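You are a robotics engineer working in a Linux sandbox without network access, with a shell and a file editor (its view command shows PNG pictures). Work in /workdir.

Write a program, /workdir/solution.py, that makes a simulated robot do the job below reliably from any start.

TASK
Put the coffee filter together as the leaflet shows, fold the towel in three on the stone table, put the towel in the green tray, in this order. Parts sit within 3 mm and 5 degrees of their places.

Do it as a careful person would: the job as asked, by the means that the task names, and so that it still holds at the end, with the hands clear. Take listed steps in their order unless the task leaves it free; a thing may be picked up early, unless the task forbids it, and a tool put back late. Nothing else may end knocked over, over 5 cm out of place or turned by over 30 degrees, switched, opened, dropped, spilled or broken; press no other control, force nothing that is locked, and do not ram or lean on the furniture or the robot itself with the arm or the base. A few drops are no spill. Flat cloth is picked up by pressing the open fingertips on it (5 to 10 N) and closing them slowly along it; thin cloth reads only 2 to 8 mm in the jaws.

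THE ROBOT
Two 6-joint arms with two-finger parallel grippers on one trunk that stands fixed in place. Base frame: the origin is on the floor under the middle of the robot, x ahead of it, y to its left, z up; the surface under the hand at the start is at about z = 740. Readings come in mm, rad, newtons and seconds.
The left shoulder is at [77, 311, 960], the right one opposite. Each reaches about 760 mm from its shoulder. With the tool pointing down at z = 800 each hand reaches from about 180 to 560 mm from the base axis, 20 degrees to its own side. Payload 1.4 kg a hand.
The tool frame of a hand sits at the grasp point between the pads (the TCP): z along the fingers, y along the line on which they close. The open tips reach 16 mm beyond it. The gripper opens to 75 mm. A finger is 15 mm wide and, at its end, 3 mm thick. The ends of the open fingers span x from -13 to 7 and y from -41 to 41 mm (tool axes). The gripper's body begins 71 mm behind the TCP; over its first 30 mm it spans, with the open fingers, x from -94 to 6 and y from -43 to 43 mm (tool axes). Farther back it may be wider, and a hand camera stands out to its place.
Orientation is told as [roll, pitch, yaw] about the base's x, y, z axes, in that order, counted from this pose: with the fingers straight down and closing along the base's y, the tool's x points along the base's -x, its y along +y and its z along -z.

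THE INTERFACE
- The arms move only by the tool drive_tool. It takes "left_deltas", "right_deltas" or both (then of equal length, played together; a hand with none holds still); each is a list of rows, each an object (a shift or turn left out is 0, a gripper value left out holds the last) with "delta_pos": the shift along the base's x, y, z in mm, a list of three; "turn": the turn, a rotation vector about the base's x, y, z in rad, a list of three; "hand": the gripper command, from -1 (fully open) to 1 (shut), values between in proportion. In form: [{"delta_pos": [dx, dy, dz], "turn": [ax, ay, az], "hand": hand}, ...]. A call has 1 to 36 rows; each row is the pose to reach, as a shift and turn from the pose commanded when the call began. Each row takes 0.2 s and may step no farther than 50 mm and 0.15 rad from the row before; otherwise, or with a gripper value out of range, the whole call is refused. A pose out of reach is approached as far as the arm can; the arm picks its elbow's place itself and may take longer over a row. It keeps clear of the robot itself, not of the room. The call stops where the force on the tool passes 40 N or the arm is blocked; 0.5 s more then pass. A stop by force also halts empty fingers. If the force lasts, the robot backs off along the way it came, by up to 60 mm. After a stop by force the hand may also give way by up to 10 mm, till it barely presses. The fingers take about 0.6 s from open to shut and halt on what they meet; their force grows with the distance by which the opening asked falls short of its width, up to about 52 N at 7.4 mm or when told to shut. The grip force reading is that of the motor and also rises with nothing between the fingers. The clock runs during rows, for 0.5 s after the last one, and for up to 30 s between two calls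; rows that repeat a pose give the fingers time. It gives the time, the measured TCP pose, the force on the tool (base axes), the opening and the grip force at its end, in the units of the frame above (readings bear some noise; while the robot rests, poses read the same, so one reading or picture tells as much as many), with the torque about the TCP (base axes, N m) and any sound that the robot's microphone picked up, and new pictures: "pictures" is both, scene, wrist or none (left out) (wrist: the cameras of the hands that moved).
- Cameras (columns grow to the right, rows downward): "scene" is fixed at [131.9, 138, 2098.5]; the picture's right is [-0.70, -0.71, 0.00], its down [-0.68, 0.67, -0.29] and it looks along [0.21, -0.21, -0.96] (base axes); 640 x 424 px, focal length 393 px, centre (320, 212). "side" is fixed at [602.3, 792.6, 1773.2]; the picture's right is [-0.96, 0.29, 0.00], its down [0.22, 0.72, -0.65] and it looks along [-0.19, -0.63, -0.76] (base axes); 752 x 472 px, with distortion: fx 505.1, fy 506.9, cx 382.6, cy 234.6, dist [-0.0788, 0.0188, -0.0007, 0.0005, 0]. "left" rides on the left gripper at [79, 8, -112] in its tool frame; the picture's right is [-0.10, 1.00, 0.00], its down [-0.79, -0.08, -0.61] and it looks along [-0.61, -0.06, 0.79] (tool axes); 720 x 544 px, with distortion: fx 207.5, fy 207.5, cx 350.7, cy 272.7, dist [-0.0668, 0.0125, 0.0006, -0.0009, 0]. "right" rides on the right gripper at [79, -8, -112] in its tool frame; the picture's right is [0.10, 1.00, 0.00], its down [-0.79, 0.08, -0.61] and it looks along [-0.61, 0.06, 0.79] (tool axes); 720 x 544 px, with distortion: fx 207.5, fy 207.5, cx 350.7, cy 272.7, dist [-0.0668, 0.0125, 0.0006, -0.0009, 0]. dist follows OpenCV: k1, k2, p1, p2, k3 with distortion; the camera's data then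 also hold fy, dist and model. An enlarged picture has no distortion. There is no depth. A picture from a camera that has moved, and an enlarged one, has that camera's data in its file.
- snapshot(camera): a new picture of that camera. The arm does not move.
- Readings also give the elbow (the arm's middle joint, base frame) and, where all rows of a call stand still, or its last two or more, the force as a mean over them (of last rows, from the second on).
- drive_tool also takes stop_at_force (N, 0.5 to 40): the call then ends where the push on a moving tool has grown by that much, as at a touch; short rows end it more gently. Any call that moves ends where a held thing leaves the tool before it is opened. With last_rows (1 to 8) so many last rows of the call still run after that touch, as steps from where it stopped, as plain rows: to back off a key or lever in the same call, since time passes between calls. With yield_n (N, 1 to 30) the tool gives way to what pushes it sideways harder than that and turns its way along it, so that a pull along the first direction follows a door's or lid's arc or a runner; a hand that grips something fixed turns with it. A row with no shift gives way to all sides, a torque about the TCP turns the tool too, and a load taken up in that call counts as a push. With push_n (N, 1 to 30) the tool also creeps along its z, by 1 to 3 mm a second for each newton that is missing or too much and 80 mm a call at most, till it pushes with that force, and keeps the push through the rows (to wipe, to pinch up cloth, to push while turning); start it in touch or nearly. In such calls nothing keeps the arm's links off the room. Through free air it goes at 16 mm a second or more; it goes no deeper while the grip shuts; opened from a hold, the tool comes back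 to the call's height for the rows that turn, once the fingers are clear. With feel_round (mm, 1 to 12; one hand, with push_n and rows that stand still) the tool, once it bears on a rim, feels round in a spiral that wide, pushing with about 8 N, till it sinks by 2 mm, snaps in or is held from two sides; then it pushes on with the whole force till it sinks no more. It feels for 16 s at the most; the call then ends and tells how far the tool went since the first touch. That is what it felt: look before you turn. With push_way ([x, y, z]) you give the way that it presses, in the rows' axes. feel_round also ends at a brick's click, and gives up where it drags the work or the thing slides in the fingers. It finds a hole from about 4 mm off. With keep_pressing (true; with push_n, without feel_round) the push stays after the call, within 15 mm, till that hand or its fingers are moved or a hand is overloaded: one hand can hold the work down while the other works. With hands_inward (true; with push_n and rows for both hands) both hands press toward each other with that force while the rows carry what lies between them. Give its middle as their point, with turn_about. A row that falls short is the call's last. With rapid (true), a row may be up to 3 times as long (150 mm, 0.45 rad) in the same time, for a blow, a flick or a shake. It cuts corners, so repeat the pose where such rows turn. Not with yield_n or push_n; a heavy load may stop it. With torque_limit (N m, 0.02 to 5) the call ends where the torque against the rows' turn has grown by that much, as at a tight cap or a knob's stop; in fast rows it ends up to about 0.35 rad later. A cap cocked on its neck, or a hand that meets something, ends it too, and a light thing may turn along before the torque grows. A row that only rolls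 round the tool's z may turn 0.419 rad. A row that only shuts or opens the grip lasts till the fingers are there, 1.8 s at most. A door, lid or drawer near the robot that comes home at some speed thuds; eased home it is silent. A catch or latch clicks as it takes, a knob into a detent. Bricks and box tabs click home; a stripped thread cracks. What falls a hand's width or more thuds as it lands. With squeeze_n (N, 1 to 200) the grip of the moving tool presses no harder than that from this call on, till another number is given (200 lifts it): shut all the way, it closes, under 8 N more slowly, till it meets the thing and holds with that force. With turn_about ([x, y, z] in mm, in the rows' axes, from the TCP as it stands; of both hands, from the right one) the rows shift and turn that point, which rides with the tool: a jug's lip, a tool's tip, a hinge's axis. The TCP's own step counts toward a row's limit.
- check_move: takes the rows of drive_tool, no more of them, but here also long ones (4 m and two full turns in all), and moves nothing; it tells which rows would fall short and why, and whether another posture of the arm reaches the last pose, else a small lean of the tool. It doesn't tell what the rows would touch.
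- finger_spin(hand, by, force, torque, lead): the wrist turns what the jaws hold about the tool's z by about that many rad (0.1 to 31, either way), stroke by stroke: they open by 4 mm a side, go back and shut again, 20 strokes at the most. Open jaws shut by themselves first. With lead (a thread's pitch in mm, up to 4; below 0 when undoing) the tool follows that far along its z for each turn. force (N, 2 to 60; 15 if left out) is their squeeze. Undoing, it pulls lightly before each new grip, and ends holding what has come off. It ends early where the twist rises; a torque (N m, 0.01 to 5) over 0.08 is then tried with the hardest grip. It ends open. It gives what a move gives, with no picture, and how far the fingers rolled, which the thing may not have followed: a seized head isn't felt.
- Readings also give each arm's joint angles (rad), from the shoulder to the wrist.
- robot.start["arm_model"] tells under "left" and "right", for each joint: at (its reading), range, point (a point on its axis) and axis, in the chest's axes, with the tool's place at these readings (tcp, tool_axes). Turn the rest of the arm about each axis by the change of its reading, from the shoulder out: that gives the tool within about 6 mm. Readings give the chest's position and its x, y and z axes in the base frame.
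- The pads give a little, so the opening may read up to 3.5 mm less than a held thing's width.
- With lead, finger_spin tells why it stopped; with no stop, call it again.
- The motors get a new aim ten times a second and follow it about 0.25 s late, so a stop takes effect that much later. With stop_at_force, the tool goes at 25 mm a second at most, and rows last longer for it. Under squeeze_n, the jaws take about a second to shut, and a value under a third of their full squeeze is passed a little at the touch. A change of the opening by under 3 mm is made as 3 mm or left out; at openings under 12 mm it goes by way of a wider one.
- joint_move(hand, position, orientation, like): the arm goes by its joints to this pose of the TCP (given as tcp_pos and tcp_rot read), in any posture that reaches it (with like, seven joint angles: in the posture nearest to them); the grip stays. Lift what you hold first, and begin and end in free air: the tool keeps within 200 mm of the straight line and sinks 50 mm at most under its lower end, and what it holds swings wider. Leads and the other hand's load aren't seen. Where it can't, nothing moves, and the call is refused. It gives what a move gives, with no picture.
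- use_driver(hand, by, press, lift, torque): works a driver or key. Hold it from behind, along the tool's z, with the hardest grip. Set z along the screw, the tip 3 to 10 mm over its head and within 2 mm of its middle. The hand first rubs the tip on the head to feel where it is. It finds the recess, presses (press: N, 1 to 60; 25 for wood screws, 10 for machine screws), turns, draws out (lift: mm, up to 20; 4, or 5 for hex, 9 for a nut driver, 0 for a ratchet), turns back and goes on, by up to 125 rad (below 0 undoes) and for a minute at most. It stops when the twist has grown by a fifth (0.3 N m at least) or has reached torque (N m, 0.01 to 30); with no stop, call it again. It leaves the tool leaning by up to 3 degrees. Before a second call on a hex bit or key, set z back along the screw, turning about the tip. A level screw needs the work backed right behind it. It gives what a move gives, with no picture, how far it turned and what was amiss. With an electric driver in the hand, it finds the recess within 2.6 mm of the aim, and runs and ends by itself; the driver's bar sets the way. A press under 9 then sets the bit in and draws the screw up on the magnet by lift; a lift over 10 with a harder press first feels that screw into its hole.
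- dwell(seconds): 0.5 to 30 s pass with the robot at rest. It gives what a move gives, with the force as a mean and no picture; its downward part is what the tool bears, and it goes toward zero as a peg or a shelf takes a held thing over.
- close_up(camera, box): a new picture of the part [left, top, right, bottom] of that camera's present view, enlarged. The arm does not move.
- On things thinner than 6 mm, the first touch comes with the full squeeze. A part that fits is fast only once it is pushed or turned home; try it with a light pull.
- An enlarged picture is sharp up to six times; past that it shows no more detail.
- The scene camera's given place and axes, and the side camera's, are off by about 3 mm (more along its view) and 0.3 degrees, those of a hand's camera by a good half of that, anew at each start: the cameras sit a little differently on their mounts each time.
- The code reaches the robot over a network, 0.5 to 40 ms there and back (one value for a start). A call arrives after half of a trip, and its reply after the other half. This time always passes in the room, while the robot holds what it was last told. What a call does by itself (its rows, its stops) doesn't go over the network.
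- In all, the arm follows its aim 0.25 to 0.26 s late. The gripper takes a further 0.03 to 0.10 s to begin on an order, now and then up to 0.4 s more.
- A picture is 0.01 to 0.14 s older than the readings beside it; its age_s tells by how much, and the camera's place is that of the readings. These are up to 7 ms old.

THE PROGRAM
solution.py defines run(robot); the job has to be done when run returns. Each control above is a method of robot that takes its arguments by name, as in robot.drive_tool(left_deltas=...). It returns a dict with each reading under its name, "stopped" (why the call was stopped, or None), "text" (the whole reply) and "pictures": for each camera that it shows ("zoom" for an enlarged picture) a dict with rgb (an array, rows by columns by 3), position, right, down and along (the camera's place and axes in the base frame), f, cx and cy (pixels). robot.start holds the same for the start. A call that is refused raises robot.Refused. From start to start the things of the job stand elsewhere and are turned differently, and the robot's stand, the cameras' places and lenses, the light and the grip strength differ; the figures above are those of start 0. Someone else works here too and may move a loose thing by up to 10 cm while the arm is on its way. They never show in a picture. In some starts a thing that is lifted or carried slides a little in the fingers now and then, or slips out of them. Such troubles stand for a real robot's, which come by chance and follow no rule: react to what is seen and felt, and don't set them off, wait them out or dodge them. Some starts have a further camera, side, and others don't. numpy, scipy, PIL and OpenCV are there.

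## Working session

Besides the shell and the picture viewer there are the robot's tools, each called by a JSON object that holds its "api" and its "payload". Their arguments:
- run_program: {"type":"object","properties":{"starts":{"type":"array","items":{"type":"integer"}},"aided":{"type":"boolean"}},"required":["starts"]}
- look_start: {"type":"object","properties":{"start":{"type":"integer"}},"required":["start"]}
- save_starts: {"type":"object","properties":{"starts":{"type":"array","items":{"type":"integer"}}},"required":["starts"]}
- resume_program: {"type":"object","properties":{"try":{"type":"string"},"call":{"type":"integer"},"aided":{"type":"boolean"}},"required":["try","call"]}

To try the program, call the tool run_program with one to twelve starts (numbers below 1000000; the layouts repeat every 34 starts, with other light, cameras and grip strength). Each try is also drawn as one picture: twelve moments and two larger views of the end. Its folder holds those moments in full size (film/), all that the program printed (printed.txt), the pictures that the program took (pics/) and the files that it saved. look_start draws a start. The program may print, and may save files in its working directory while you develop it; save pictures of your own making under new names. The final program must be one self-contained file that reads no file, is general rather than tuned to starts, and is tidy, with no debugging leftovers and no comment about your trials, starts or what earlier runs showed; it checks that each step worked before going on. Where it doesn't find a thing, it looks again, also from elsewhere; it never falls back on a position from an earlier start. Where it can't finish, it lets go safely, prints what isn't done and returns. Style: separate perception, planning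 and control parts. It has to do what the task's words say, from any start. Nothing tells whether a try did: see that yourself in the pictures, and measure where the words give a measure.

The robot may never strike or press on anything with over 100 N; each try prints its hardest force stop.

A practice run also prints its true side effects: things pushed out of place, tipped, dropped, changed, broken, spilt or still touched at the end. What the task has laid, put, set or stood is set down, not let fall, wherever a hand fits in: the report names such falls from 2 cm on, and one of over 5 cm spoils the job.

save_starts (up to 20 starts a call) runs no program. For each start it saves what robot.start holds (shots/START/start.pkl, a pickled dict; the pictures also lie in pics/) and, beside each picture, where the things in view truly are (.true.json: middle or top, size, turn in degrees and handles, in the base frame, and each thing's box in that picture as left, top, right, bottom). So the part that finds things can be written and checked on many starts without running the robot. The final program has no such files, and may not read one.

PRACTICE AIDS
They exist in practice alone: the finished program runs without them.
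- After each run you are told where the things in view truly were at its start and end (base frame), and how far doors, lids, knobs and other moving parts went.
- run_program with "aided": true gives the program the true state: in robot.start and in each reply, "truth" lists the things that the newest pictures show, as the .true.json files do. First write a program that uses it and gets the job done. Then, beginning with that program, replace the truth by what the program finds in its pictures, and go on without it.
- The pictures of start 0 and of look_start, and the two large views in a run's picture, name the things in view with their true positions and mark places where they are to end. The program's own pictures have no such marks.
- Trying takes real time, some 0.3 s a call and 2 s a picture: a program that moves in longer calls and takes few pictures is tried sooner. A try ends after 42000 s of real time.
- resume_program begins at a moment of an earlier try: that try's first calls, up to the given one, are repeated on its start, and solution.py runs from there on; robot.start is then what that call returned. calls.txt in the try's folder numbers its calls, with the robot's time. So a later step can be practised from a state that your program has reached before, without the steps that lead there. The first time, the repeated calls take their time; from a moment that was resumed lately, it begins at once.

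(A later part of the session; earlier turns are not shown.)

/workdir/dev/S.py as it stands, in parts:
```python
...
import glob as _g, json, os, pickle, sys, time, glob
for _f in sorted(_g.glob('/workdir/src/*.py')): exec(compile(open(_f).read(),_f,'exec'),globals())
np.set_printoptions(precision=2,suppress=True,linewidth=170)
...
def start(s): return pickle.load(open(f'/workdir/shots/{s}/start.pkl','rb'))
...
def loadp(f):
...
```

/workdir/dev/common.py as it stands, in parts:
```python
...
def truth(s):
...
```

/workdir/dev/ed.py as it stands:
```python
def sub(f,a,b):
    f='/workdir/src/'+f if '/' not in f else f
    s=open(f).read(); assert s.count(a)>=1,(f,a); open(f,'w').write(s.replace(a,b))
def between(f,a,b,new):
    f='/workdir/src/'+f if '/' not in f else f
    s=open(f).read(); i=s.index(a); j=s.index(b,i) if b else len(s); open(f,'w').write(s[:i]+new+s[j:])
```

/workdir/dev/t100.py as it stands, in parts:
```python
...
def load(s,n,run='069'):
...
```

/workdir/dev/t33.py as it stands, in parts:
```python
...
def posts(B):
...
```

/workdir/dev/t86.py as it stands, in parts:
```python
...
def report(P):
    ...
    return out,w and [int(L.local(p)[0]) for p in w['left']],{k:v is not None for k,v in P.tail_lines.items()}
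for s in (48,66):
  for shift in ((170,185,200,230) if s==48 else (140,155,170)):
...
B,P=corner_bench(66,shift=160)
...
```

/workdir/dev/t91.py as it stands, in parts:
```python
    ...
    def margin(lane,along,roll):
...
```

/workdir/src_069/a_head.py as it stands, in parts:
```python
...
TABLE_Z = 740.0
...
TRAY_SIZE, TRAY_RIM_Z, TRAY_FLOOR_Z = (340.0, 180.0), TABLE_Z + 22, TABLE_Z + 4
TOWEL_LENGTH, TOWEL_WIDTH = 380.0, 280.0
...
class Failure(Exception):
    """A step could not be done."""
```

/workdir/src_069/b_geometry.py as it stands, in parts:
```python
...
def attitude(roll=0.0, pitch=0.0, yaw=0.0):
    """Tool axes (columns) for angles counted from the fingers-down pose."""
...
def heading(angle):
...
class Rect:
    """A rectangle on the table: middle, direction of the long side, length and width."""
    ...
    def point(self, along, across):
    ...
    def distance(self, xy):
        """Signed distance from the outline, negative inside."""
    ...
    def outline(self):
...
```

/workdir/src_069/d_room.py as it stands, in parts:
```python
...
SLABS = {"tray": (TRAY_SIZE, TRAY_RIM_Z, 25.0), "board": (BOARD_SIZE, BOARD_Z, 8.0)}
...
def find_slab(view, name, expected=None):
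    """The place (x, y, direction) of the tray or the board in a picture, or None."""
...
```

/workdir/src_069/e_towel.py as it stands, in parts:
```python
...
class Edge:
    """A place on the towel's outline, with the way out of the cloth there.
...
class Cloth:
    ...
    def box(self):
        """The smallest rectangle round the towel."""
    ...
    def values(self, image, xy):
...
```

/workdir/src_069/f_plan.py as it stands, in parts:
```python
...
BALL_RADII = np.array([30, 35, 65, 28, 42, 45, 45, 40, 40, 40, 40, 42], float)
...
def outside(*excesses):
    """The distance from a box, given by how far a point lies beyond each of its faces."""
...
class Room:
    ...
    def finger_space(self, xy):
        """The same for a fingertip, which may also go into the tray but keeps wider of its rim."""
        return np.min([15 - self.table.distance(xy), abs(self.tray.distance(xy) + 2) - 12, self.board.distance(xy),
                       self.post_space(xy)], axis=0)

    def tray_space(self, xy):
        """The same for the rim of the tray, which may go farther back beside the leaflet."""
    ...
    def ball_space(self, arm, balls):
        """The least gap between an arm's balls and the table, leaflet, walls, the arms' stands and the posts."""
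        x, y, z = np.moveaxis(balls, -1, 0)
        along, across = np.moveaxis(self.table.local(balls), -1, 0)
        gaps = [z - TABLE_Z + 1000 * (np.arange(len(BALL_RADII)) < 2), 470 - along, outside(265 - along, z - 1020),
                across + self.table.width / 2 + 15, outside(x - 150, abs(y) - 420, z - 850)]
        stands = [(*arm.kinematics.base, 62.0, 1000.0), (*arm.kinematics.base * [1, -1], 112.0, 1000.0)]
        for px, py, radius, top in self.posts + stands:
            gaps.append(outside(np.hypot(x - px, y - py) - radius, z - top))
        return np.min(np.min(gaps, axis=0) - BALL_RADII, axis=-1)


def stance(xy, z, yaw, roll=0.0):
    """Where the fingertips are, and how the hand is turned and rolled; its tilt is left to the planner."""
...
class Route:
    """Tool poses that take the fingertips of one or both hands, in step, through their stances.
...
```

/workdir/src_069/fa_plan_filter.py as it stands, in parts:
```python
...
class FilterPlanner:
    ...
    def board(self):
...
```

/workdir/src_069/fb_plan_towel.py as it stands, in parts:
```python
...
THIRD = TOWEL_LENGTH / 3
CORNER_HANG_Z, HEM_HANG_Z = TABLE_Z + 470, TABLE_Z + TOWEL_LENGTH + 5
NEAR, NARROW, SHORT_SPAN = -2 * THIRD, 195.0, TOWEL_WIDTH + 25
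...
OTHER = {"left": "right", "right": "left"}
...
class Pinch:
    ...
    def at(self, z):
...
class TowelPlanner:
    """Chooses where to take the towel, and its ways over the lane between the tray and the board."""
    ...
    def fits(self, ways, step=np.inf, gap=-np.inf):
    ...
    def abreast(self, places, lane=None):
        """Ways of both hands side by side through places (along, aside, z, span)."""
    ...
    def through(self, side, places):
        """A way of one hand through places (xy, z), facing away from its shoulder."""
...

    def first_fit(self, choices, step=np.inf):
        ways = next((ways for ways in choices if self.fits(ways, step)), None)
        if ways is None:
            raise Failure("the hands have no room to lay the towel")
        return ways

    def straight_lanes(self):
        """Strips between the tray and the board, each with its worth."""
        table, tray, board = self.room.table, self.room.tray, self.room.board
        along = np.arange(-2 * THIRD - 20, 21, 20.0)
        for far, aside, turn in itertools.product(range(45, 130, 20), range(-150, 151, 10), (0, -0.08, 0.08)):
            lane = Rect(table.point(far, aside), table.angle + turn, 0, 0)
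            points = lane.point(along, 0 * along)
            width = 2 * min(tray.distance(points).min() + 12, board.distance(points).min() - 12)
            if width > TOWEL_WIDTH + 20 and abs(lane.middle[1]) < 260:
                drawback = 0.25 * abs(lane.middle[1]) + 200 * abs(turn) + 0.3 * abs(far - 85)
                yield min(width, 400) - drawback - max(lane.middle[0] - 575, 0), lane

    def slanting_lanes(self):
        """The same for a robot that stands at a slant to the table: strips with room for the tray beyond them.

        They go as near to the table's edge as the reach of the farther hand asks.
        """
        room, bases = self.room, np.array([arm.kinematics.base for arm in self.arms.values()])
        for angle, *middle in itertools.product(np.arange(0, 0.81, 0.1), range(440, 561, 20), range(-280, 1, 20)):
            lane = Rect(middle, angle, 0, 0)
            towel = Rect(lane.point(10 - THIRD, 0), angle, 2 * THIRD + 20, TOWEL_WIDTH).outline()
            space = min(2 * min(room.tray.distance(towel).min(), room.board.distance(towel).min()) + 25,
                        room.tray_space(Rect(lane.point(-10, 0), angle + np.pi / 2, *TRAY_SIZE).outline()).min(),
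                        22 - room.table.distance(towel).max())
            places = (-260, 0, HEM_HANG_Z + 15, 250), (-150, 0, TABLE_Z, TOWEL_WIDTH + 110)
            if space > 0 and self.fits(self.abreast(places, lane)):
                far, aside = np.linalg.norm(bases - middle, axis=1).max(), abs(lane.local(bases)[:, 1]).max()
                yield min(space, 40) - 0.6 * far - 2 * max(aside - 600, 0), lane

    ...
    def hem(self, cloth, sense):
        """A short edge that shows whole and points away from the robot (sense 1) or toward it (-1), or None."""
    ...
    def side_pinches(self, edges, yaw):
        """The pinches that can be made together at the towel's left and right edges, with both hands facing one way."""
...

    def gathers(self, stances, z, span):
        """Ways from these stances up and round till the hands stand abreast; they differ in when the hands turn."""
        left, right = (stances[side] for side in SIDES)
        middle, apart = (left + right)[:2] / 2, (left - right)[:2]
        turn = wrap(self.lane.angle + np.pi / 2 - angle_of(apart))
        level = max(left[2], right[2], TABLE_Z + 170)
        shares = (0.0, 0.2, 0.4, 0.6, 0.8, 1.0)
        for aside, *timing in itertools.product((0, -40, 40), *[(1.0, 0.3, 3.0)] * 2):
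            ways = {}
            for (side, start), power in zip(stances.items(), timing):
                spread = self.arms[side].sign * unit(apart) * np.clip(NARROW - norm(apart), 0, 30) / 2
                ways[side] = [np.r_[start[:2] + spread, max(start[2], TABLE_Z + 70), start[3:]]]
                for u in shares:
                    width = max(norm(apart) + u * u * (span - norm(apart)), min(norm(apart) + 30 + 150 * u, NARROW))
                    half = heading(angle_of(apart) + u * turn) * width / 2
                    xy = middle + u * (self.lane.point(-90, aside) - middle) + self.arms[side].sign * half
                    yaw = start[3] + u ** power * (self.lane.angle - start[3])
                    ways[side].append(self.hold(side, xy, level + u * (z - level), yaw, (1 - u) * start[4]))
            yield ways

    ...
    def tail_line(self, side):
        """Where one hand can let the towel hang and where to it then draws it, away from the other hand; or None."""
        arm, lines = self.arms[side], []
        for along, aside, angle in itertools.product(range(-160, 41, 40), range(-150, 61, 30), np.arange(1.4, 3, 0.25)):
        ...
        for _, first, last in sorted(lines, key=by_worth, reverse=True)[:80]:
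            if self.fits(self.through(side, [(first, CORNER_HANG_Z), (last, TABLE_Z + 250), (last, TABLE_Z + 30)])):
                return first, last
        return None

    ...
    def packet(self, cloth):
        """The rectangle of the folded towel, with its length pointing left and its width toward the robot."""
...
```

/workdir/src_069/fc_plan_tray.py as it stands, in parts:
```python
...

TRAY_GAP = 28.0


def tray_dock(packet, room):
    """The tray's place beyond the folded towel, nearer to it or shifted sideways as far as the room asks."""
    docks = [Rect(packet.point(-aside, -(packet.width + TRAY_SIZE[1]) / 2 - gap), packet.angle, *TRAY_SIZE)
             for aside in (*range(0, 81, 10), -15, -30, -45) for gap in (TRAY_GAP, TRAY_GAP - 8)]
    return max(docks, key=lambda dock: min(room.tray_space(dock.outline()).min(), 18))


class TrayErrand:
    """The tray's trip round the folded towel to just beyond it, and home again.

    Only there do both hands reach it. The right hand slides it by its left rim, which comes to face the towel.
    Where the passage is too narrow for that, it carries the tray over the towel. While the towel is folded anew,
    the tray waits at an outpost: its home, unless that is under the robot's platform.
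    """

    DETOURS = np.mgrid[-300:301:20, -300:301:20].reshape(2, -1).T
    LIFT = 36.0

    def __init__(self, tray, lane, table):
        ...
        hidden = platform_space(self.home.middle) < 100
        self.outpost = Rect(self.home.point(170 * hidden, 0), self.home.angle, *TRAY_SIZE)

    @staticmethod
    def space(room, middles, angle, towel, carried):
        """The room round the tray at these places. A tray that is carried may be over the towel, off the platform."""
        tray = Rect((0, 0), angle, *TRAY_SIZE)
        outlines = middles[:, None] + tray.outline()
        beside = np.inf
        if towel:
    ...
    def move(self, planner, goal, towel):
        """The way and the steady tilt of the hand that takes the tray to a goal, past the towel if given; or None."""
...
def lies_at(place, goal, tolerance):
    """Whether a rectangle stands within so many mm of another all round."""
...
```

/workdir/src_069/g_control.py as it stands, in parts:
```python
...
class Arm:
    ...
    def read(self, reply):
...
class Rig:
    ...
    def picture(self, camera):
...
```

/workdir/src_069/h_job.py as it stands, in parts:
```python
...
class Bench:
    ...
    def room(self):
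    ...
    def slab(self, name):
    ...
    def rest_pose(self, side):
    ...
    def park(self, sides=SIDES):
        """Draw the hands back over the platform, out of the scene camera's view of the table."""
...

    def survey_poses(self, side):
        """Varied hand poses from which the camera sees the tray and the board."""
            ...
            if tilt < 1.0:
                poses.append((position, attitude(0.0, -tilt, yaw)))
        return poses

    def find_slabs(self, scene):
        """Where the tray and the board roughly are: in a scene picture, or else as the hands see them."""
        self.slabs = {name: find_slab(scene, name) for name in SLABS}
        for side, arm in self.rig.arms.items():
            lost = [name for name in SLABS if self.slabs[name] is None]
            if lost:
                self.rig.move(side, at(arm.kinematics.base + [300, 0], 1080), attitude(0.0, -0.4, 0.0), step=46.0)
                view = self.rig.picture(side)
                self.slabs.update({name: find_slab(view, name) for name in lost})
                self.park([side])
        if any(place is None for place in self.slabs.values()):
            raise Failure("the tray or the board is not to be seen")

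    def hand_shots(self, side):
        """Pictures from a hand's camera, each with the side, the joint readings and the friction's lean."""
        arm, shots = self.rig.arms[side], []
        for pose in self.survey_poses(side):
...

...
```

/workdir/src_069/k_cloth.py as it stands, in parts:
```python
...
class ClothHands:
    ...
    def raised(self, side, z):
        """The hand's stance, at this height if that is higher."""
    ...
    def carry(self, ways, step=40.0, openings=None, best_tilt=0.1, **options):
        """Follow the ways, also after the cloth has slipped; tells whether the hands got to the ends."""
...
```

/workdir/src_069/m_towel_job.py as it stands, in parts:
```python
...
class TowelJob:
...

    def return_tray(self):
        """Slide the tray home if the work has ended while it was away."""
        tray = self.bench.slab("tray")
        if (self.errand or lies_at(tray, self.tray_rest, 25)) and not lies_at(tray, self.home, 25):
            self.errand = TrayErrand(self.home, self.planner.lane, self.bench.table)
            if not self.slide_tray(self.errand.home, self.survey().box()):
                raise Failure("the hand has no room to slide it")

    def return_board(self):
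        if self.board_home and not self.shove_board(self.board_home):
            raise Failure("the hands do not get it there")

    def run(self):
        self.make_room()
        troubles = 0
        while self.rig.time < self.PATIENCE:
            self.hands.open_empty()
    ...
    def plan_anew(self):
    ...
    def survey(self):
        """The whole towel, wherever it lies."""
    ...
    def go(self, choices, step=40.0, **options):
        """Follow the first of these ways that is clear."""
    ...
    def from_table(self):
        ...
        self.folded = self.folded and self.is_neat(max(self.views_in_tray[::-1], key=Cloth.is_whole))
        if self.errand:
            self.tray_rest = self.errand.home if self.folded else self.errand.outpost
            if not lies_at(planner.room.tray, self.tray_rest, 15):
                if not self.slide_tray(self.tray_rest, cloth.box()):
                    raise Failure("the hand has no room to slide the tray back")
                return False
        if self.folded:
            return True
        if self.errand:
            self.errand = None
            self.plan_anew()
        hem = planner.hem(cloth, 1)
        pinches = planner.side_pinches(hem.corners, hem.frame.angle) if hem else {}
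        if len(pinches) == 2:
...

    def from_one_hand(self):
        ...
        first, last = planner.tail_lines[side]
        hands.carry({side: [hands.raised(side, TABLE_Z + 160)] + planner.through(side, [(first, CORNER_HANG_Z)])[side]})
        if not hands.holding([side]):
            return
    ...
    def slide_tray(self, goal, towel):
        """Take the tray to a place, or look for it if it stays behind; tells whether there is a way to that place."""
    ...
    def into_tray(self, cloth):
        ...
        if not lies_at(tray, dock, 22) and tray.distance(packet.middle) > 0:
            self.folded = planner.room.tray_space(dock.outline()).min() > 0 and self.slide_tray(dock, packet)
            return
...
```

```bash
cd /workdir/dev; cat > /tmp/p.py <<'E'
from ed import *
sub('f_plan.py','''        gaps = [z - TABLE_Z + 1000 * (np.arange(len(BALL_RADII)) < 2), 470 - along, outside(265 - along, z - 1020),
                across + self.table.width / 2 + 15, outside(x - 150, abs(y) - 420, z - 850)]
''','''        gaps = [z - TABLE_Z + 1000 * (np.arange(len(BALL_RADII)) < 2), outside(265 - along, -90 - across, z - 1020),
                470 - along, across + self.table.width / 2 + 15,
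                outside(x - 150 - 13 * (arm.sign * y < -40), abs(y) - 420, z - 850)]
''')
sub('f_plan.py','''        """The least gap between an arm's balls and the table, leaflet, walls, the arms' stands and the posts."""
''','''        """The least gap between an arm's balls and the table, leaflet, walls, platform, arms' stands and posts.

        A hand that reaches across the robot's middle turns its broad side to the platform.
        """
''')
E
PYTHONPATH=.:$PYTHONPATH python3 /tmp/p.py
cat > t102.py <<'E'
from t100 import *
exec(open('t86.py').read().split('for s in (48')[0].split('\n',1)[1])
for s in range(34):
    T=truth(s); k=[k for k in T if 'leaflet' in k or 'instruction' in k or 'card' in k]
    if s==0: print(list(T)); print([T[i] for i in k])
def reach(P,along,layers):
    L=P.lane; ok=[a for a in range(-100,220,10) if P.side_pinches({'left':Edge(L.point(along,a),L.across,55.,.9*(layers==1),-L.along,layers)},L.angle)]
    return (ok[0],ok[-1]) if ok else None
for s,n in ((286,426),(406,958)):
    J,P,H=load(s,n); B=J.bench; room=P.room
    for k,a in J.rig.arms.items(): a.aim=B.rest_pose(k)
    print(s,room.board.middle,room.table.angle)
    for w,L in sorted(P.slanting_lanes(),key=by_worth,reverse=True)[:26]:
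        P.lane=L; towel = Rect(L.point(10 - THIRD, 0), L.angle, 2 * THIRD + 20, TOWEL_WIDTH).outline()
        print(int(w),L.middle,round(L.angle,1),'tray %d over %d'%(room.tray_space(Rect(L.point(25, -20), L.angle + np.pi / 2, *TRAY_SIZE).outline()).min(),room.table.distance(towel).max()),P.fits(P.abreast(((45, 0, HEM_HANG_Z, NARROW), (10, 0, TABLE_Z, NARROW + 40), (-2 * THIRD, 0, TABLE_Z + 1, NARROW)))),report(P)[:2],reach(P,-40,1),reach(P,-130,3))
E
time python3 t102.py 2>&1 | cut -c1-400
```

```text
['plain filter cup', 'pierced filter chamber', 'filter plunger', 'filter lid', 'towel', 'stone table', 'towel tray', 'coffee filter board', 'green tray']
[]
286 [591.41  36.49] -0.8410795619956632
-293 [440. -80.] 0.6 tray -3 over -6 False ([(129, -250, -90, 110), (129, -225, -90, 40), None], [-260, 70]) (20, 170) (-10, 150)
-305 [460. -60.] 0.7 tray -17 over -28 False ([(130, -250, -30, 110), (130, -225, -60, 40), None], [-260, 40]) (30, 170) (0, 160)
-310 [460. -40.] 0.7 tray -30 over -14 False ([(130, -250, -30, 110), (130, -253, -90, 40), (129, -197, -30, 40)], [-260, 70]) (10, 150) (-20, 150)
-312 [ 460. -100.] 0.6 tray -6 over -34 False ([(130, -250, -60, 110), (130, -253, -90, 100), None], [-260, 40]) (50, 200) (20, 180)
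-315 [460. -80.] 0.6 tray -16 over -19 False ([(129, -278, -90, 110), (130, -253, -90, 40), (129, -197, -60, 100)], [-260, 40]) (30, 180) (10, 170)
-316 [460. -60.] 0.6 tray -26 over -4 False ([(129, -278, -90, 110), (130, -253, -90, 40), (130, -197, -30, 40)], [-280, 20]) (10, 170) (-10, 150)
-319 [ 480. -100.] 0.7 tray -6 over -72 False ([(129, -250, 0, 110), (130, -225, -30, 40), None], [-260, 40]) (70, 210) (40, 210)
-323 [ 460. -120.] 0.5 tray -6 over -27 False ([(130, -250, -60, 110), (130, -225, -60, 40), None], [-260, 70]) (50, 210) (30, 190)
-324 [480. -80.] 0.7 tray -19 over -57 False ([(129, -250, 0, 110), (130, -225, -30, 40), None], [-260, 40]) (50, 200) (30, 190)
-328 [ 460. -100.] 0.5 tray -19 over -12 False ([(130, -278, -120, 110), (0, -253, -120, 40), (130, -197, -30, 40)], [-260, 39]) (30, 200) (10, 170)
-329 [480. -60.] 0.7 tray -32 over -42 False ([(89, -278, -60, 110), (130, -253, -60, 40), (129, -197, 0, 40)], [-160, 199]) (40, 180) (10, 180)
-331 [ 480. -120.] 0.6 tray -8 over -62 False ([(130, -250, -30, 110), (129, -253, -60, 100), None], [-260, 40]) (80, 210) (50, 210)
-336 [ 480. -100.] 0.6 tray -21 over -47 False ([(130, -278, -60, 110), (129, -253, -60, 40), (130, -197, 0, 40)], [-280, 49]) (60, 210) (30, 200)
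-338 [ 460. -120.] 0.4 tray -17 over -6 False ([(130, -250, -90, 110), (130, -225, -60, 40), (90, -197, -30, 40)], [-260, 39]) (30, 210) (0, 180)
-343 [ 480. -140.] 0.5 tray -8 over -55 False ([(130, -250, -30, 110), (45, -253, -60, 40), (90, -197, 0, 40)], [-260, 70]) (80, 210) (50, 210)
-347 [ 480. -120.] 0.5 tray -21 over -40 False ([(130, -278, -90, 110), (130, -253, -60, 40), (130, -197, 0, 40)], [-260, 39]) (60, 210) (40, 200)
-348 [ 480. -160.] 0.5 tray 4 over -70 False ([(130, -250, -30, 110), (0, -253, -60, 40), (0, -197, 0, 40)], [-260, 70]) (90, 210) (70, 210)
-353 [ 480. -160.] 0.4 tray -7 over -49 False ([(130, -278, -90, 110), (0, -253, -60, 40), (44, -197, 0, 40)], [-260, 70]) (80, 210) (50, 210)
-357 [ 480. -140.] 0.4 tray -20 over -34 False ([(130, -278, -90, 110), (44, -253, -60, 40), (44, -225, 0, 40)], [-260, 40]) (60, 210) (30, 210)
-362 [ 480. -180.] 0.3 tray -4 over -46 False ([(130, -250, 0, 110), (0, -253, -60, 40), (0, -225, 0, 40)], [-259, 69]) (80, 210) (40, 210)
-366 [ 480. -160.] 0.3 tray -17 over -31 False ([(130, -278, -120, 110), (44, -253, -60, 40), (44, -225, 0, 40)], [-259, 40]) (60, 210) (20, 210)
-366 [ 500. -140.] 0.5 tray -23 over -68 False ([(130, -278, -30, 110), (130, -253, -30, 40), (0, -197, 0, 40)], [-280, 49]) (90, 210) (60, 210)
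-370 [ 460. -180.] 0.0 tray -9 over 7 True ([(130, -250, 0, 110), (90, -253, -30, 40), (0, -253, -60, 40)], [-260, 70]) (10, 210) (-10, 210)
-374 [ 480. -180.] 0.2 tray -13 over -30 False ([(90, -278, -120, 110), (45, -253, -30, 40), (0, -225, 0, 40)], [-260, 40]) (60, 210) (20, 210)
-377 [ 500. -160.] 0.4 tray -22 over -63 False ([(129, -278, -30, 110), (44, -253, -30, 40), (0, -225, 0, 40)], [-280, 50]) (80, 210) (60, 210)
-381 [ 480. -200.] 0.1 tray -7 over -31 True ([(44, -278, -120, 110), (89, -253, 0, 40), (0, -253, 0, 40)], [-260, 40]) (60, 210) (10, 210)
406 [654.27   0.14] -0.8463277206729376
-363 [ 520. -100.] 0.7 tray -16 over 15 True ([(89, -278, 0, 110), (130, -253, -30, 40), (130, -253, -60, 40)], [-300, 29]) (90, 120) (70, 120)
-365 [ 500. -120.] 0.7 tray 10 over 13 False ([(45, -278, -120, 110), (130, -253, -30, 40), (130, -253, -60, 40)], [-260, 70]) (100, 120) (70, 120)
-379 [ 520. -100.] 0.8 tray -29 over 10 False ([(44, -278, -90, 110), (130, -253, 0, 40), (90, -253, -90, 40)], [-280, 20]) (100, 130) (70, 130)
-386 [ 520. -120.] 0.7 tray -3 over 0 True ([(45, -278, -30, 110), (130, -253, -30, 40), (130, -253, -60, 40)], [-280, 50]) (110, 140) (80, 130)
-399 [ 520. -120.] 0.8 tray -13 over -4 False ([(45, -278, -120, 110), (90, -253, -90, 40), (130, -225, -30, 40)], [-260, 40]) (120, 140) (90, 150)
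-402 [ 540. -100.] 0.7 tray -31 over 2 True ([(45, -278, 0, 110), (89, -253, -30, 40), (89, -253, -60, 40)], [-300, 29]) (110, 140) (80, 130)
-409 [ 540. -120.] 0.6 tray -25 over 11 True ([(90, -278, 0, 110), (89, -253, -30, 40), (90, -253, -60, 40)], [-300, 29]) (110, 150) (80, 140)
-410 [ 520. -140.] 0.7 tray 8 over -14 True ([(45, -278, -90, 110), (130, -253, 0, 40), (129, -253, -30, 40)], [-260, 70]) (130, 150) (100, 150)
-414 [ 520. -140.] 0.6 tray 2 over 9 True ([(130, -278, 0, 110), (129, -253, -30, 40), (130, -253, -60, 40)], [-280, 49]) (110, 150) (90, 140)
-419 [ 540. -140.] 0.5 tray -26 over 18 True ([(90, -278, 0, 110), (130, -253, -30, 40), (130, -253, -60, 40)], [-300, 30]) (100, 160) (80, 140)
-423 [ 520. -140.] 0.8 tray 0 over -19 False ([(89, -250, -60, 110), (89, -253, -120, 40), (130, -225, -60, 40)], [-240, 60]) (130, 160) (100, 160)
-423 [ 540. -280.] 0.0 tray 14 over -6 False ([(0, -278, 0, 110), (90, -253, 0, 40), (0, -253, -30, 40)], [-300, 60]) (160, 210) (80, 210)
-423 [ 500. -160.] 0.6 tray 30 over 7 False ([(89, -278, -120, 110), (129, -253, -30, 40), (130, -253, -60, 40)], [-260, 100]) (120, 150) (90, 140)
-424 [ 540. -240.] 0.1 tray -4 over 12 False ([(44, -278, 0, 110), (130, -253, -30, 40), (0, -253, -60, 40)], [-300, 59]) (130, 210) (70, 210)
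-426 [ 540. -220.] 0.2 tray -9 over 14 False ([(129, -278, 0, 110), (129, -253, -30, 40), (0, -253, -60, 40)], [-300, 60]) (130, 210) (70, 190)
-428 [ 540. -260.] 0.1 tray 7 over -2 False ([(44, -278, 0, 110), (129, -253, 0, 40), (0, -225, -30, 40)], [-300, 59]) (150, 210) (90, 210)
-428 [ 540. -120.] 0.7 tray -19 over -12 True ([(45, -278, 0, 110), (89, -253, 0, 40), (129, -253, -30, 40)], [-300, 29]) (120, 150) (100, 150)
-429 [ 520. -280.] 0.0 tray 30 over 7 False ([(45, -278, 0, 110), (90, -253, -30, 40), (0, -253, -60, 40)], [-280, 80]) (150, 210) (80, 210)
-429 [ 540. -260.] 0.0 tray 2 over 8 False ([(45, -278, 0, 110), (90, -253, -30, 40), (0, -253, -60, 40)], [-300, 60]) (140, 210) (60, 210)
-429 [ 520. -260.] 0.1 tray 23 over 11 False ([(89, -278, 0, 110), (130, -253, -30, 40), (0, -253, -60, 40)], [-280, 79]) (140, 210) (80, 210)
-433 [ 520. -160.] 0.5 tray 1 over 17 True ([(130, -278, 0, 110), (130, -253, -30, 40), (130, -253, -60, 40)], [-280, 79]) (110, 160) (90, 140)
-435 [ 500. -280.] 0.0 tray 46 over 20 False ([(45, -278, -30, 110), (130, -253, -30, 40), (0, -253, -60, 40)], [-260, 100]) (130, 210) (70, 210)
-438 [ 540. -140.] 0.6 tray -13 over -3 True ([(90, -278, 0, 110), (129, -253, 0, 40), (130, -253, -60, 40)], [-300, 60]) (120, 160) (100, 150)
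-441 [ 520. -160.] 0.6 tray 15 over -5 True ([(130, -278, 0, 110), (129, -253, 0, 40), (130, -253, -60, 40)], [-260, 70]) (130, 160) (110, 150)
-445 [ 560. -280.] 0.0 tray -1 over -19 False ([(0, -278, 0, 110), (90, -253, 0, 40), (0, -253, -30, 40)], [-300, 60]) (170, 210) (90, 210)
-445 [ 540. -200.] 0.3 tray -12 over 12 False ([(130, -278, 0, 110), (130, -253, -30, 40), (0, -253, -60, 40)], [-300, 60]) (120, 210) (80, 170)
real	0m36.594s
user	0m36.694s
sys	0m0.083s
```

```bash
cd /workdir/dev; cat > /tmp/p.py <<'E'
from ed import *
# --- finding the tray
between('h_job.py','    def find_slabs(self, scene):','    def hand_shots(self, side):','''    def find_slabs(self, scene):
        """Where the tray and the board roughly are: in a scene picture, or else as the hands see them."""
        self.slabs = {name: find_slab(scene, name) for name in SLABS}
        ahead = [(side, (at(arm.kinematics.base + [300, 0], 1080), attitude(0.0, -0.4, 0.0)))
                 for side, arm in self.rig.arms.items()]
        for side, pose in ahead + [("right", pose) for pose in self.poses_beside()]:
            lost = [name for name in SLABS if self.slabs[name] is None]
            if lost:
                self.rig.move(side, *pose, step=46.0)
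                view = self.rig.picture(side)
                self.slabs.update({name: find_slab(view, name) for name in lost})
                self.park([side])
        if any(place is None for place in self.slabs.values()):
            raise Failure("the tray or the board is not to be seen")

''')
sub('h_job.py','''    def survey_poses(self, side):''','''    def poses_beside(self):
        """Poses from which the right hand's camera sees the table beside the robot."""
        base = self.rig.arms["right"].kinematics.base
        return [(at(base + 300 * heading(bearing), 960), attitude(0.0, -tilt, bearing - 1.0))
                for bearing, tilt in ((-0.9, 0.15), (-1.25, 0.0))]

    def survey_poses(self, side):''')
sub('h_job.py','''                poses.append((position, attitude(0.0, -tilt, yaw)))
        return poses
''','''                poses.append((position, attitude(0.0, -tilt, yaw)))
        if side == "right" and arm.kinematics.bearing(self.slabs["tray"]) < -1.0:
            poses += self.poses_beside()
        return poses
''')
# --- tray slides
sub('fc_plan_tray.py','''        self.outpost = Rect(self.home.point(170 * hidden, 0), self.home.angle, *TRAY_SIZE)
''','''        self.outpost = Rect(self.home.point(170 * hidden, 0), self.home.angle, *TRAY_SIZE)
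        self.returns = 0

    def has_arrived(self, tray, goal):
        """Whether the tray is back at a goal. Short slides are lost in the soft wrist, so each try asks for less."""
        self.returns += 1
        return lies_at(tray, goal, min(5 + 6 * self.returns, self.HOME_TOLERANCE))
''')
sub('fc_plan_tray.py','    LIFT = 36.0\n','    LIFT, HOME_TOLERANCE = 36.0, 35.0\n')
sub('fc_plan_tray.py','''    Where the passage is too narrow for that, it carries the tray over the towel. While the towel is folded anew,
    the tray waits at an outpost: its home, unless that is under the robot's platform.''','''    Where the passage is too narrow for that, it carries the tray over the towel. A towel that has to be folded anew
    is taken out at an outpost: the tray's home, unless that is under the robot's platform.''')
between('fc_plan_tray.py','def tray_dock(packet, room):','class TrayErrand:','''def tray_dock(packet, room):
    """The tray's place beyond the folded towel, nearer to it or shifted sideways as far as the room asks."""
    docks = []
    for aside, gap in itertools.product((*range(0, 81, 10), -15, -30, -45), TRAY_GAPS):
        dock = Rect(packet.point(-aside, -(packet.width + TRAY_SIZE[1]) / 2 - gap), packet.angle, *TRAY_SIZE)
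        docks.append((min(room.tray_space(dock.outline()).min(), 18 if gap > TRAY_GAPS[-1] else 2), dock))
    return max(docks, key=by_worth)[1]


''')
sub('fc_plan_tray.py','TRAY_GAP = 28.0','TRAY_GAPS = (28.0, 20.0, 10.0)')
between('m_towel_job.py','    def return_tray(self):','    def return_board(self):','''    def return_tray(self):
        """Slide the tray home if the work has ended while it was away."""
        def is_at(place):
            return lies_at(self.bench.slab("tray"), place, TrayErrand.HOME_TOLERANCE)

        if is_at(self.home) or not self.errand and not is_at(self.tray_rest):
            return
        self.errand = TrayErrand(self.home, self.planner.lane, self.bench.table)
        for _ in range(5):
            towel = self.survey().box()
            if is_at(self.home):
                return
            self.slide_tray(self.errand.home, towel)
        raise Failure("the hand does not get it there")

''')
between('m_towel_job.py','''        if self.errand:
            self.tray_rest = self.errand.home if''','        hem = planner.hem(cloth, 1)','''        if self.errand:
            refold = not self.folded and planner.room.tray.distance(cloth.middle) < 0
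            goal = self.errand.outpost if refold else self.errand.home
            if not self.errand.has_arrived(planner.room.tray, goal):
                if self.errand.returns > 9 or not self.slide_tray(goal, cloth.box()):
                    raise Failure("the hand does not get the tray back")
                return False
        if self.folded:
            return True
        if self.errand:
            self.errand, self.tray_rest = None, planner.room.tray
            self.plan_anew()
''')
sub('m_towel_job.py','self.folded = planner.room.tray_space(dock.outline()).min() > 0 and','self.folded = planner.room.tray_space(dock.outline()).min() > -9 and')
# --- ways
between('fb_plan_towel.py','    def first_fit(self, choices, step=np.inf):','    def straight_lanes(self):','''    def first_fit(self, choices, step):
        """The first of these ways that fits, or else the roomiest if it keeps half of the margin."""
        misfits = []
        for ways in choices:
            if self.fits(ways, step):
                return ways
            misfits.append(ways)
        lacks = [Route(self.room, self.arms, ways, step).lack for ways in misfits]
        if min(lacks, default=np.inf) > Route.MARGIN / 2:
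            raise Failure("the hands have no room to lay the towel")
        return misfits[np.argmin(lacks)]

''')
sub('fb_plan_towel.py','''            space = min(2 * min(room.tray.distance(towel).min(), room.board.distance(towel).min()) + 25,
                        room.tray_space(Rect(lane.point(-10, 0), angle + np.pi / 2, *TRAY_SIZE).outline()).min(),
                        22 - room.table.distance(towel).max())
''','''            dock = Rect(lane.point(25, -20), angle + np.pi / 2, *TRAY_SIZE).outline()
            space = min(2 * min(room.tray.distance(towel).min(), room.board.distance(towel).min()),
                        room.tray_space(dock).min() + 5, 10 - room.table.distance(towel).max())
''')
sub('fb_plan_towel.py','            if space > 0 and self.fits(self.abreast(places, lane)):','            if space > -25 and self.fits(self.abreast(places, lane)):')
sub('fb_plan_towel.py','yield min(space, 40) - 0.6 * far','yield min(4 * space, space, 40) - 0.6 * far')
sub('fb_plan_towel.py','''    def gathers(self, stances, z, span):''','''    def hoists(self, side, start):
        """Ways on which one hand lifts the towel till it hangs; they differ in how soon the hand turns straight."""
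        bearing = self.arms[side].kinematics.bearing(start[:2])
        top = self.through(side, [(self.tail_lines[side][0], CORNER_HANG_Z)])[side]
        for height, share in ((160, 0.0), (160, 0.5), (110, 0.6), (110, 1.0)):
            yaw, z = start[3] + share * (bearing - start[3]), max(start[2], TABLE_Z + height)
            yield {side: [stance(start[:2], z, yaw, (1 - share) * start[4])] + top}

    def gathers(self, stances, z, span):''')
sub('m_towel_job.py','''        hands.carry({side: [hands.raised(side, TABLE_Z + 160)] + planner.through(side, [(first, CORNER_HANG_Z)])[side]})
''','''        self.go(planner.hoists(side, hands.stance(side)))
''')
sub('fb_plan_towel.py','''            if self.fits(self.through(side, [(first, CORNER_HANG_Z), (last, TABLE_Z + 250), (last, TABLE_Z + 30)])):
                return first, last
''','''            way = self.through(side, [(first, CORNER_HANG_Z), (last, TABLE_Z + 250), (last, TABLE_Z + 30)])
            beside = self.through(side, [(last, TABLE_Z + 150)])
            lookouts = self.lookouts(OTHER[side], first + 0.25 * (last - first))
            if self.fits(way) and any(self.fits({**beside, **lookout}, gap=30) for lookout in list(lookouts)[:3]):
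                return first, last
''')
sub('f_plan.py','return np.min([15 - self.table.distance(xy), abs(','return np.min([32 - self.table.distance(xy), abs(')
E
PYTHONPATH=.:$PYTHONPATH python3 /tmp/p.py; cat ed.py; grep -n "TRAY_GAP\b" ../src/*.py; grep -n "first_fit" ../src/*.py *.py | cut -c1-120 | head
cat > t103.py <<'E'
import sys
OLD=len(sys.argv)>1
src=open('S.py').read()
exec(src.replace('/workdir/src/','/workdir/src_069/') if OLD else src)
exec(open('t86.py').read().split('for s in (48')[0].split('\n',1)[1])
seen={}
for f in sorted(glob.glob('/workdir/runs/0[56]*_start*/ck_filter.pkl'),reverse=True):
    s=int(f.split('_start')[1].split('/')[0].split('_')[0])
    if s%34 in seen or s%34 in (14,32): continue
    try: B=loadp(f)[0]; B.rig.is_clear=lambda p:True; P=TowelPlanner(B.room,B.rig)
    except Exception as e: continue
    seen[s%34]=(P.lane and (P.lane.middle.round().tolist(),round(P.lane.angle,2),report(P)[:2],[v and np.round(v).tolist() for v in P.tail_lines.values()]))
for k in sorted(seen): print(k,seen[k])
for s,n in ((252,458),(286,426),(304,426),(372,450),(406,958)):
    J=loadp(f'/workdir/runs/069_start{s}/trouble_{n}.pkl'); B=J.bench; J.rig.is_clear=lambda p:True
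    for k,a in J.rig.arms.items(): a.aim=B.rest_pose(k)
    t0=time.time(); P=TowelPlanner(B.room,B.rig); print(s,P.lane.middle.round().tolist(),round(P.lane.angle,2),report(P)[:2],[v and np.round(v).tolist() for v in P.tail_lines.values()],round(time.time()-t0))
E
(python3 t103.py old > /tmp/old.txt 2>&1 &) ; python3 t103.py > /tmp/new.txt 2>&1; sleep 3; wc -l /tmp/old.txt /tmp/new.txt; diff /tmp/old.txt /tmp/new.txt | cut -c1-250
```

```text
def sub(f,a,b):
    f='/workdir/src/'+f if '/' not in f else f
    s=open(f).read(); assert s.count(a)>=1,(f,a); open(f,'w').write(s.replace(a,b))
def between(f,a,b,new):
    f='/workdir/src/'+f if '/' not in f else f
    s=open(f).read(); i=s.index(a); j=s.index(b,i) if b else len(s); open(f,'w').write(s[:i]+new+s[j:])
../src/fb_plan_towel.py:91:    def first_fit(self, choices, step):
../src/m_towel_job.py:146:        self.hands.carry(self.planner.first_fit(choices, step), step, **options)
e19.py:6:        w=P.first_fit(ways(places),np.inf); H.carry({h:w[h][:1] for h in SIDES}); H.carry({h:w[h][1:] for h in 
t26.py:14:            w=P.first_fit(P.forward_lays(span),40.); a=P.lane.local(np.array(w['left']))[:,0].round(); out.app
t48.py:6:    L=P.lane; w=P.first_fit(P.forward_lays(255.)); r=Route(B.room,P.arms,w,np.inf,0.5); near=L.local(w['left'][
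t90.py:18:    st=setpose(P.first_fit(itertools.chain(*map(P.lays, spans)),40.)); st=setpose(P.first_fit(P.leans(st),40.)
  26 /tmp/old.txt
  26 /tmp/new.txt
  52 total
22,26c22,26
< 252 [500.0, -140.0] 0.5 ([(130, -278, 0, 110), (130, -253, 0, 40), (0, -225, 0, 40)], [-280, 49]) [[[521.0, -94.0], [245.0, -167.0]], [[288.0, -85.0], [265.0, -369.0]]] 2
< 286 [460.0, -40.0] 0.7 ([(130, -278, -60, 110), (130, -253, -60, 40), (129, -197, -30, 40)], [-260, 70]) [[[479.0, -63.0], [224.0, -189.0]], [[299.0, -97.0], [333.0, -380.0]]] 2
< 304 [520.0, -100.0] 0.7 ([(89, -278, 0, 110), (130, -253, -30, 40), (130, -253, -60, 40)], [-300, 29]) [[[520.0, -100.0], [264.0, -226.0]], [[420.0, -106.0], [455.0, -389.0]]] 1
< 372 [500.0, -120.0] 0.7 ([(45, -278, -120, 110), (130, -253, -30, 40), (130, -253, -60, 40)], [-260, 40]) [[[511.0, -71.0], [256.0, -197.0]], [[431.0, -100.0], [465.0, -383.0]]] 1
< 406 [520.0, -100.0] 0.7 ([(89, -278, 0, 110), (130, -253, -30, 40), (130, -253, -60, 40)], [-300, 29]) [[[520.0, -100.0], [264.0, -226.0]], [[420.0, -106.0], [455.0, -389.0]]] 1
---
> 252 [460.0, -180.0] 0.0 ([(130, -250, 0, 110), (130, -253, 0, 40), (0, -253, -60, 40)], [-260, 70]) [[[340.0, -240.0], [388.0, 41.0]], [[380.0, -30.0], [224.0, -269.0]]] 2
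> 286 [460.0, -180.0] 0.0 ([(130, -250, 0, 110), (90, -253, -30, 40), (0, -253, -60, 40)], [-260, 70]) [[[340.0, -240.0], [388.0, 41.0]], [[380.0, -30.0], [224.0, -269.0]]] 2
> 304 [520.0, -120.0] 0.7 ([(45, -278, -30, 110), (130, -253, -30, 40), (130, -253, -60, 40)], [-280, 50]) [None, [[420.0, -126.0], [455.0, -409.0]]] 2
> 372 [520.0, -140.0] 0.6 ([(130, -278, 0, 110), (129, -253, -30, 40), (130, -253, -60, 40)], [-280, 49]) [None, [[469.0, -66.0], [475.0, -351.0]]] 2
> 406 [520.0, -120.0] 0.7 ([(45, -278, -30, 110), (130, -253, -30, 40), (130, -253, -60, 40)], [-280, 50]) [None, [[420.0, -126.0], [455.0, -409.0]]] 2
```

```bash
cd /workdir/dev; sed -n 1,75p ../src/dd_parts.py; grep -vE "^#[0-9]+ t=" ../runs/069_start276/log.txt | tail -32 | cut -c1-220; ls ../runs/069_start276/*.pkl ../runs/069_start276/film; cat fl.py | cut -c1-260
```

```text
# ======================================================================== perception: the filter's parts

class Kind:
    """A part's measures, from its foot: its round top face, its grip and its seat above the cup's foot."""

    def __init__(self, name, radius, level, height, grip_width, grip_level, seat):
        self.name, self.radius, self.level, self.height = name, radius, level, height
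        self.grip_width, self.grip_level, self.seat = grip_width, grip_level, seat


CUP = Kind("cup", 27.25, 58.0, 58.0, 56.0, 38.0, 0.0)
CHAMBER = Kind("chamber", 27.25, 68.0, 68.0, 56.0, 48.0, 51.0)
PLUNGER = Kind("plunger", 22.35, 3.0, 50.0, 13.0, 46.0, 58.0)
LID = Kind("lid", 27.25, 8.0, 26.0, 16.0, 21.0, 112.0)
LID_BY_RIM = Kind("lid", 27.25, 8.0, 26.0, 56.0, 7.0, 112.0)
TUBES, BORE = (CUP, CHAMBER), 25.7


class Part:
    """A part in its place: the middle of its round top face, and its axis."""

    def __init__(self, kind, centre, axis=UP, seen=0.0):
        self.kind, self.centre, self.axis, self.seen = kind, np.array(centre, float), unit(axis), seen

    @property
    def tilt(self):
        return float(np.arccos(np.clip(self.axis[2], -1, 1)))

    @property
    def lies(self):
        return self.tilt > 1.0

    @property
    def lowest(self):
        return self.point(0)[2] - 24 * np.sin(self.tilt)

    def point(self, level):
        return self.centre + (level - self.kind.level) * self.axis

    def spokes(self, eye, angles):
        """Directions square to the axis, at these angles from the one that faces an eye."""
        aside = unit(np.cross(self.axis, eye - self.centre))
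        return np.multiply.outer(np.cos(angles), np.cross(aside, self.axis)) + np.multiply.outer(np.sin(angles), aside)

    def moved(self, turn, shift):
        return Part(self.kind, turn @ self.centre + shift, turn @ self.axis, self.seen)

    def post(self):
        """An upright cylinder round the part: x, y, radius and top."""
        kind, slant = self.kind, np.sin(self.tilt)
        radius = np.hypot(kind.radius, kind.height / 2) if self.lies else kind.radius + slant * kind.height / 2
        x, y, z = self.point(kind.height / 2)
        return x, y, radius, z + abs(self.axis[2]) * kind.height / 2 + slant * kind.radius

    def shines_on(self, eye, ray):
        """Whether its round top face, or its flank if it lies, is what shows on a ray."""
        middle = self.point(self.kind.height / 2) if self.lies else self.centre
        return norm(np.cross(middle - eye, ray)) < (32 if self.lies else 22)


class Sight:
    """A picture of steel parts. Their tops mirror the bluish ceiling, and the tubes are dark inside."""

    def __init__(self, view, table):
        colours = Colours(view, table, 1.0)
        self.view = view
        self.shine = np.clip((colours.blue - colours.red) / 0.15, -0.3, 1.5) * (1 - colours.tray)
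        self.dark = -np.log(colours.relative.mean(axis=-1) + 0.03) / 2

    def shine_at(self, points):
        return np.clip(1.5 * sample(self.shine, self.view.project(points)), 0, 1)

    def shine_map(self, grid, z):
TRACK #314 chamber seen 0.34 moved [ -2.3 -25.9 -15. ] tilt 5.0/0 err [ 10.    6.3 -67.9]
STEP lidknob 0.00
STEP lidknob -0.43
STEP lidknob -1.13
LYING #342 lid 5 seen 0.58 at [440.  257.7 760.8] axis [ 0.3  0.5 -0.8] err [ 4.6 -0.1 -1.2] 142
LYING #342 cup 5 seen 0.41 at [429.9 255.1 776. ] axis [0.9 0.4 0. ] err [ 33.6 -43.7  -1. ] 0
LYING #342 chamber 5 seen 0.38 at [423.9 253.1 776. ] axis [1. 0. 0.] err [ 28.6 -45.7 -57. ] 0
STEP survey []  built 3 ['lid']
FILTERFAIL the hand has no room to take a part of the filter
TRACK #348 lid seen 0.79 moved [-5.3 -7.3 18.3] tilt 36.4/142 err [-5.7 -2.4 14.3]
TRACK #348 plunger seen 0.51 moved [ -8.3 -12.4  27.5] tilt 26.7/0 err [ 26.  -50.6 -34.8]
TRACK #351 lid seen 0.63 moved [  1.7 -10.2  11.6] tilt 26.9/142 err [ 3.2 -5.5  8. ]
TRACK #351 chamber seen 0.26 moved [-16.1   4.6  -2.8] tilt 19.8/0 err [ -5.4 -85.   -2.8]
TRACK #351 lid seen 0.26 moved [-15.4   5.7  -3.4] tilt 19.4/142 err [-32.4 -39.4 105.3]
TRACK #351 cup seen 0.62 moved [ 10.1  13.  -36.4] tilt 24.5/0 err [ 43.5 -32.7 -35.8]
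TRACK #351 chamber seen 0.60 moved [ 11.6  18.  -45.4] tilt 20.2/0 err [ 44.  -32.6 -96.3]
TRACK #351 plunger seen 0.49 moved [-14.4 -23.1  47.2] tilt 22.2/0 err [ 20.  -58.6 -14.4]
TRACK #357 chamber seen 0.51 moved [2.5 2.6 2. ] tilt 1.4/0 err [4.9 3.8 0.1]
TRACK #357 lid seen 0.51 moved [2.6 3.2 1.1] tilt 1.4/142 err [-34.5  45.5 110.1]
TRACK #360 chamber seen 0.42 moved [5.6 4.4 2.3] tilt 3.5/0 err [8.3 4.1 0.3]
TRACK #360 lid seen 0.42 moved [5.7 5.1 1.6] tilt 3.8/142 err [-31.5  47.6 110.6]
TRACK #360 chamber seen 0.31 moved [ -5.6 -16.9   0.3] tilt 9.7/0 err [  1.   15.6 -52.2]
STEP lidknob 0.00
STEP lidknob -0.35
STEP lidknob -1.09
LYING #388 lid 5 seen 0.58 at [440.  257.7 760.8] axis [ 0.3  0.5 -0.8] err [ 4.6 -0.1 -1.2] 142
LYING #388 cup 5 seen 0.41 at [427.9 257.1 776. ] axis [1.  0.2 0. ] err [ 31.6 -41.7  -1. ] 0
LYING #388 chamber 5 seen 0.38 at [423.9 253.1 776. ] axis [1. 0. 0.] err [ 28.6 -45.7 -57. ] 0
STEP survey []  built 3 ['lid']
FILTERFAIL the hand has no room to take a part of the filter
Not done: put the coffee filter together, fold the towel and put it in the tray. Reason: the hand has no room to take a part of the filter.
DONE t439 towel 439
../runs/069_start276/cal.pkl
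../runs/069_start276/ck_cal.pkl
../runs/069_start276/k_223.pkl
../runs/069_start276/ly_296.pkl
../runs/069_start276/ly_342.pkl
../runs/069_start276/ly_388.pkl

../runs/069_start276/film:
00_0s.png
01_19s.png
02_43s.png
03_70s.png
04_92s.png
05_117s.png
06_155s.png
07_193s.png
08_238s.png
09_300s.png
10_374s.png
11_440s.png
TN={'cup':'plain filter cup','chamber':'pierced filter chamber','plunger':'filter plunger','lid':'filter lid'}
_track=Sight.track; FD={'ims':{},'J':None}
def track(self,guess,*a,**kw):
    p=_track(self,guess,*a,**kw); J=FD['J']; spy=J.rig.robot; n=spy.n; view=self.view
    if n not in FD['ims']: FD['ims']={n:np.clip(view.rgb*1.4,0,255).astype(np.uint8),'k':0}; FD['rec']=[]
    im=FD['ims'][n]; k=FD['ims']['k']; FD['ims']['k']+=1
    for q,col in ((guess,(255,255,0)),(p,(0,255,0) if p.seen>.3 else (255,0,0))):
        R=turn_onto(UP,q.axis)
        for u in view.project(q.centre+at(heading(np.arange(0,6.28,.2))*q.kind.radius,0)@R.T): cv2.circle(im,(int(u[0]),int(u[1])),2,col,-1)
    cv2.putText(im,'%d #%d %s %.2f t%.1f'%(start_no(),n,p.kind.name,p.seen,np.degrees(p.tilt)),(5,58+28*k),0,.9,(255,255,255),2); cv2.imwrite('p_%03d.jpg'%n,im[...,::-1])
    t=spy.truth.get(TN[p.kind.name]); e=p.point(p.kind.height/2)-t['centre']-toff(J.bench) if t else None
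    if p.seen>.25 or a[0]<10: print('TRACK #%d'%n,p.kind.name,'seen %.2f'%p.seen,'moved',p.centre-guess.centre,'tilt %.1f/%s'%(np.degrees(p.tilt),t and t['tilt']),'err',e)
    FD['rec'].append((guess,a,p))
    if FD.get('save'): pickle.dump((view,J.bench.table_colours[J.side],FD['rec'],dict(spy.truth),toff(J.bench),J.arm.pose),open('p_%03d.pkl'%n,'wb'))
    return p
Sight.track=track
def note(J,tag,x=0,side=False):
    T=J.rig.robot.truth
    if not T: return
    c=np.array(T[TN['cup']]['centre']); 
    if side: side_view(J.rig.robot,c+[0,0,60],70); cv2.imwrite('s_%03d.png'%J.rig.robot.n,J.rig.robot.last['pictures']['zoom']['rgb'][...,::-1])
    else: J.rig.robot.snapshot(camera=J.side)
    c=np.array(T[TN['cup']]['centre'])
    print('NOTE #%d'%J.rig.robot.n,tag,np.round(x,1),{n[:3]:((np.array(T[TN[n]]['centre'])-c).astype(int).tolist(),T[TN[n]]['tilt']) for n in TN if n!='cup' and TN[n] in T and norm((np.array(T[TN[n]]['centre'])-c)[:2])<30},'cup',c,T[TN['cup']]['tilt'])
def logged(cls,name):
    f=getattr(cls,name)
    def g(s,*a,**k):
        r=f(s,*a,**k); print('STEP',name,[getattr(getattr(x,'kind',x),'name','') for x in a[:1]],r if isinstance(r,(bool,np.bool_)) else '','built',s.built,[k.name for k in s.loose]); return r
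    setattr(cls,name,g)
for _n in ('survey','add','relocate','leave','in_place','stand_up'): logged(FilterJob,_n)
_knob=Sight.shows_knob
def shows_knob(self,p):
    r=_knob(self,p); n=FD['J'].rig.robot.n; pickle.dump((self.view,FD['J'].bench.table_colours[FD['J'].side],p),open('k_%03d.pkl'%n,'wb')); print('STEP knob',r); return r
Sight.shows_knob=shows_knob
_kc=Sight.knob_contrast
def knob_contrast(self,p):
    r=_kc(self,p); print('STEP lidknob %.2f'%r); return r
Sight.knob_contrast=knob_contrast
_firm=is_firm
def is_firm(h):
    print('FIRM',h.kind.name,'%.1f'%((PAD-h.point(h.kind.grip_level))@h.axis),'seen %.2f'%h.seen); return _firm(h)
for _n in ('slip_on','lower_into'):
    def _w(f,n=_n):
        def g(J,*a):
            h,u=f(J,*a)
            note(J,n,-99 if h is None or u is None else (J.placed(h).point(0)-u.point(h.kind.seat-u.kind.seat))); return h,u
        return g
    setattr(FilterJob,_n,_w(getattr(FilterJob,_n)))
_lt=lying_tube
def lying_tube(kind,sights,middle,ground):
    p=_lt(kind,sights,middle,ground); J=FD['J']; t=J.rig.robot.truth.get(TN[kind.name]); n=J.rig.robot.n
    print('LYING #%d'%n,kind.name,len(sights),'seen %.2f'%p.seen,'at',p.point(kind.height/2),'axis',p.axis,'err',t and p.point(kind.height/2)-t['centre']-toff(J.bench),t and t['tilt'])
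    pickle.dump(([s.view for s in sights],middle,ground,J.bench.table_colours[J.side],dict(J.rig.robot.truth),toff(J.bench)),open('ly_%03d.pkl'%n,'wb')); return p
_grip,_rel=FilterJob.grip,FilterJob.release
def snap(J,tag):
    side_view(J.rig.robot,J.pad(),110); im=J.rig.robot.last['pictures']['zoom']['rgb']; w=im.shape[1]; im=np.clip(cv2.resize(im[:,w//2-236:w//2+236],(441,441))*1.3,0,255).astype(np.uint8)
    cv2.putText(im,'%d #%d %s'%(start_no(),J.rig.robot.n,tag),(4,432),0,.8,(255,255,255),2); cv2.imwrite('top_%03d.png'%J.rig.robot.n,im[...,::-1])
def dev_grip(J,part,a):
    h=_grip(J,part,a)
    if part.lies: print('RIGHT take',np.round(angles_of(J.arm.aim[1]),2),'op',J.arm.opening); snap(J,'took')
    return h
def dev_rel(J,kind):
    up=sys._getframe(1).f_code.co_name=='stand_up'
    if up: print('RIGHT give',np.round(angles_of(J.arm.aim[1]),2),'op',J.arm.opening,J.rig.stopped); snap(J,'set')
    _rel(J,kind)
    if up: J.rig.robot.snapshot(camera=J.side); print('RIGHT then',J.rig.robot.truth[TN[kind.name]]['tilt'])
FilterJob.grip,FilterJob.release=dev_grip,dev_rel
_ul=upturned_lid
def upturned_lid(sights,middle,ground):
    p=_ul(sights,middle,ground); J=FD['J']; t=J.rig.robot.truth.get(TN['lid']); n=J.rig.robot.n
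    print('LYING #%d'%n,'lid',len(sights),'seen %.2f'%p.seen,'at',p.point(13),'axis',p.axis,'err',t and p.point(13)-t['centre']-toff(J.bench),t and t['tilt']); return p
```

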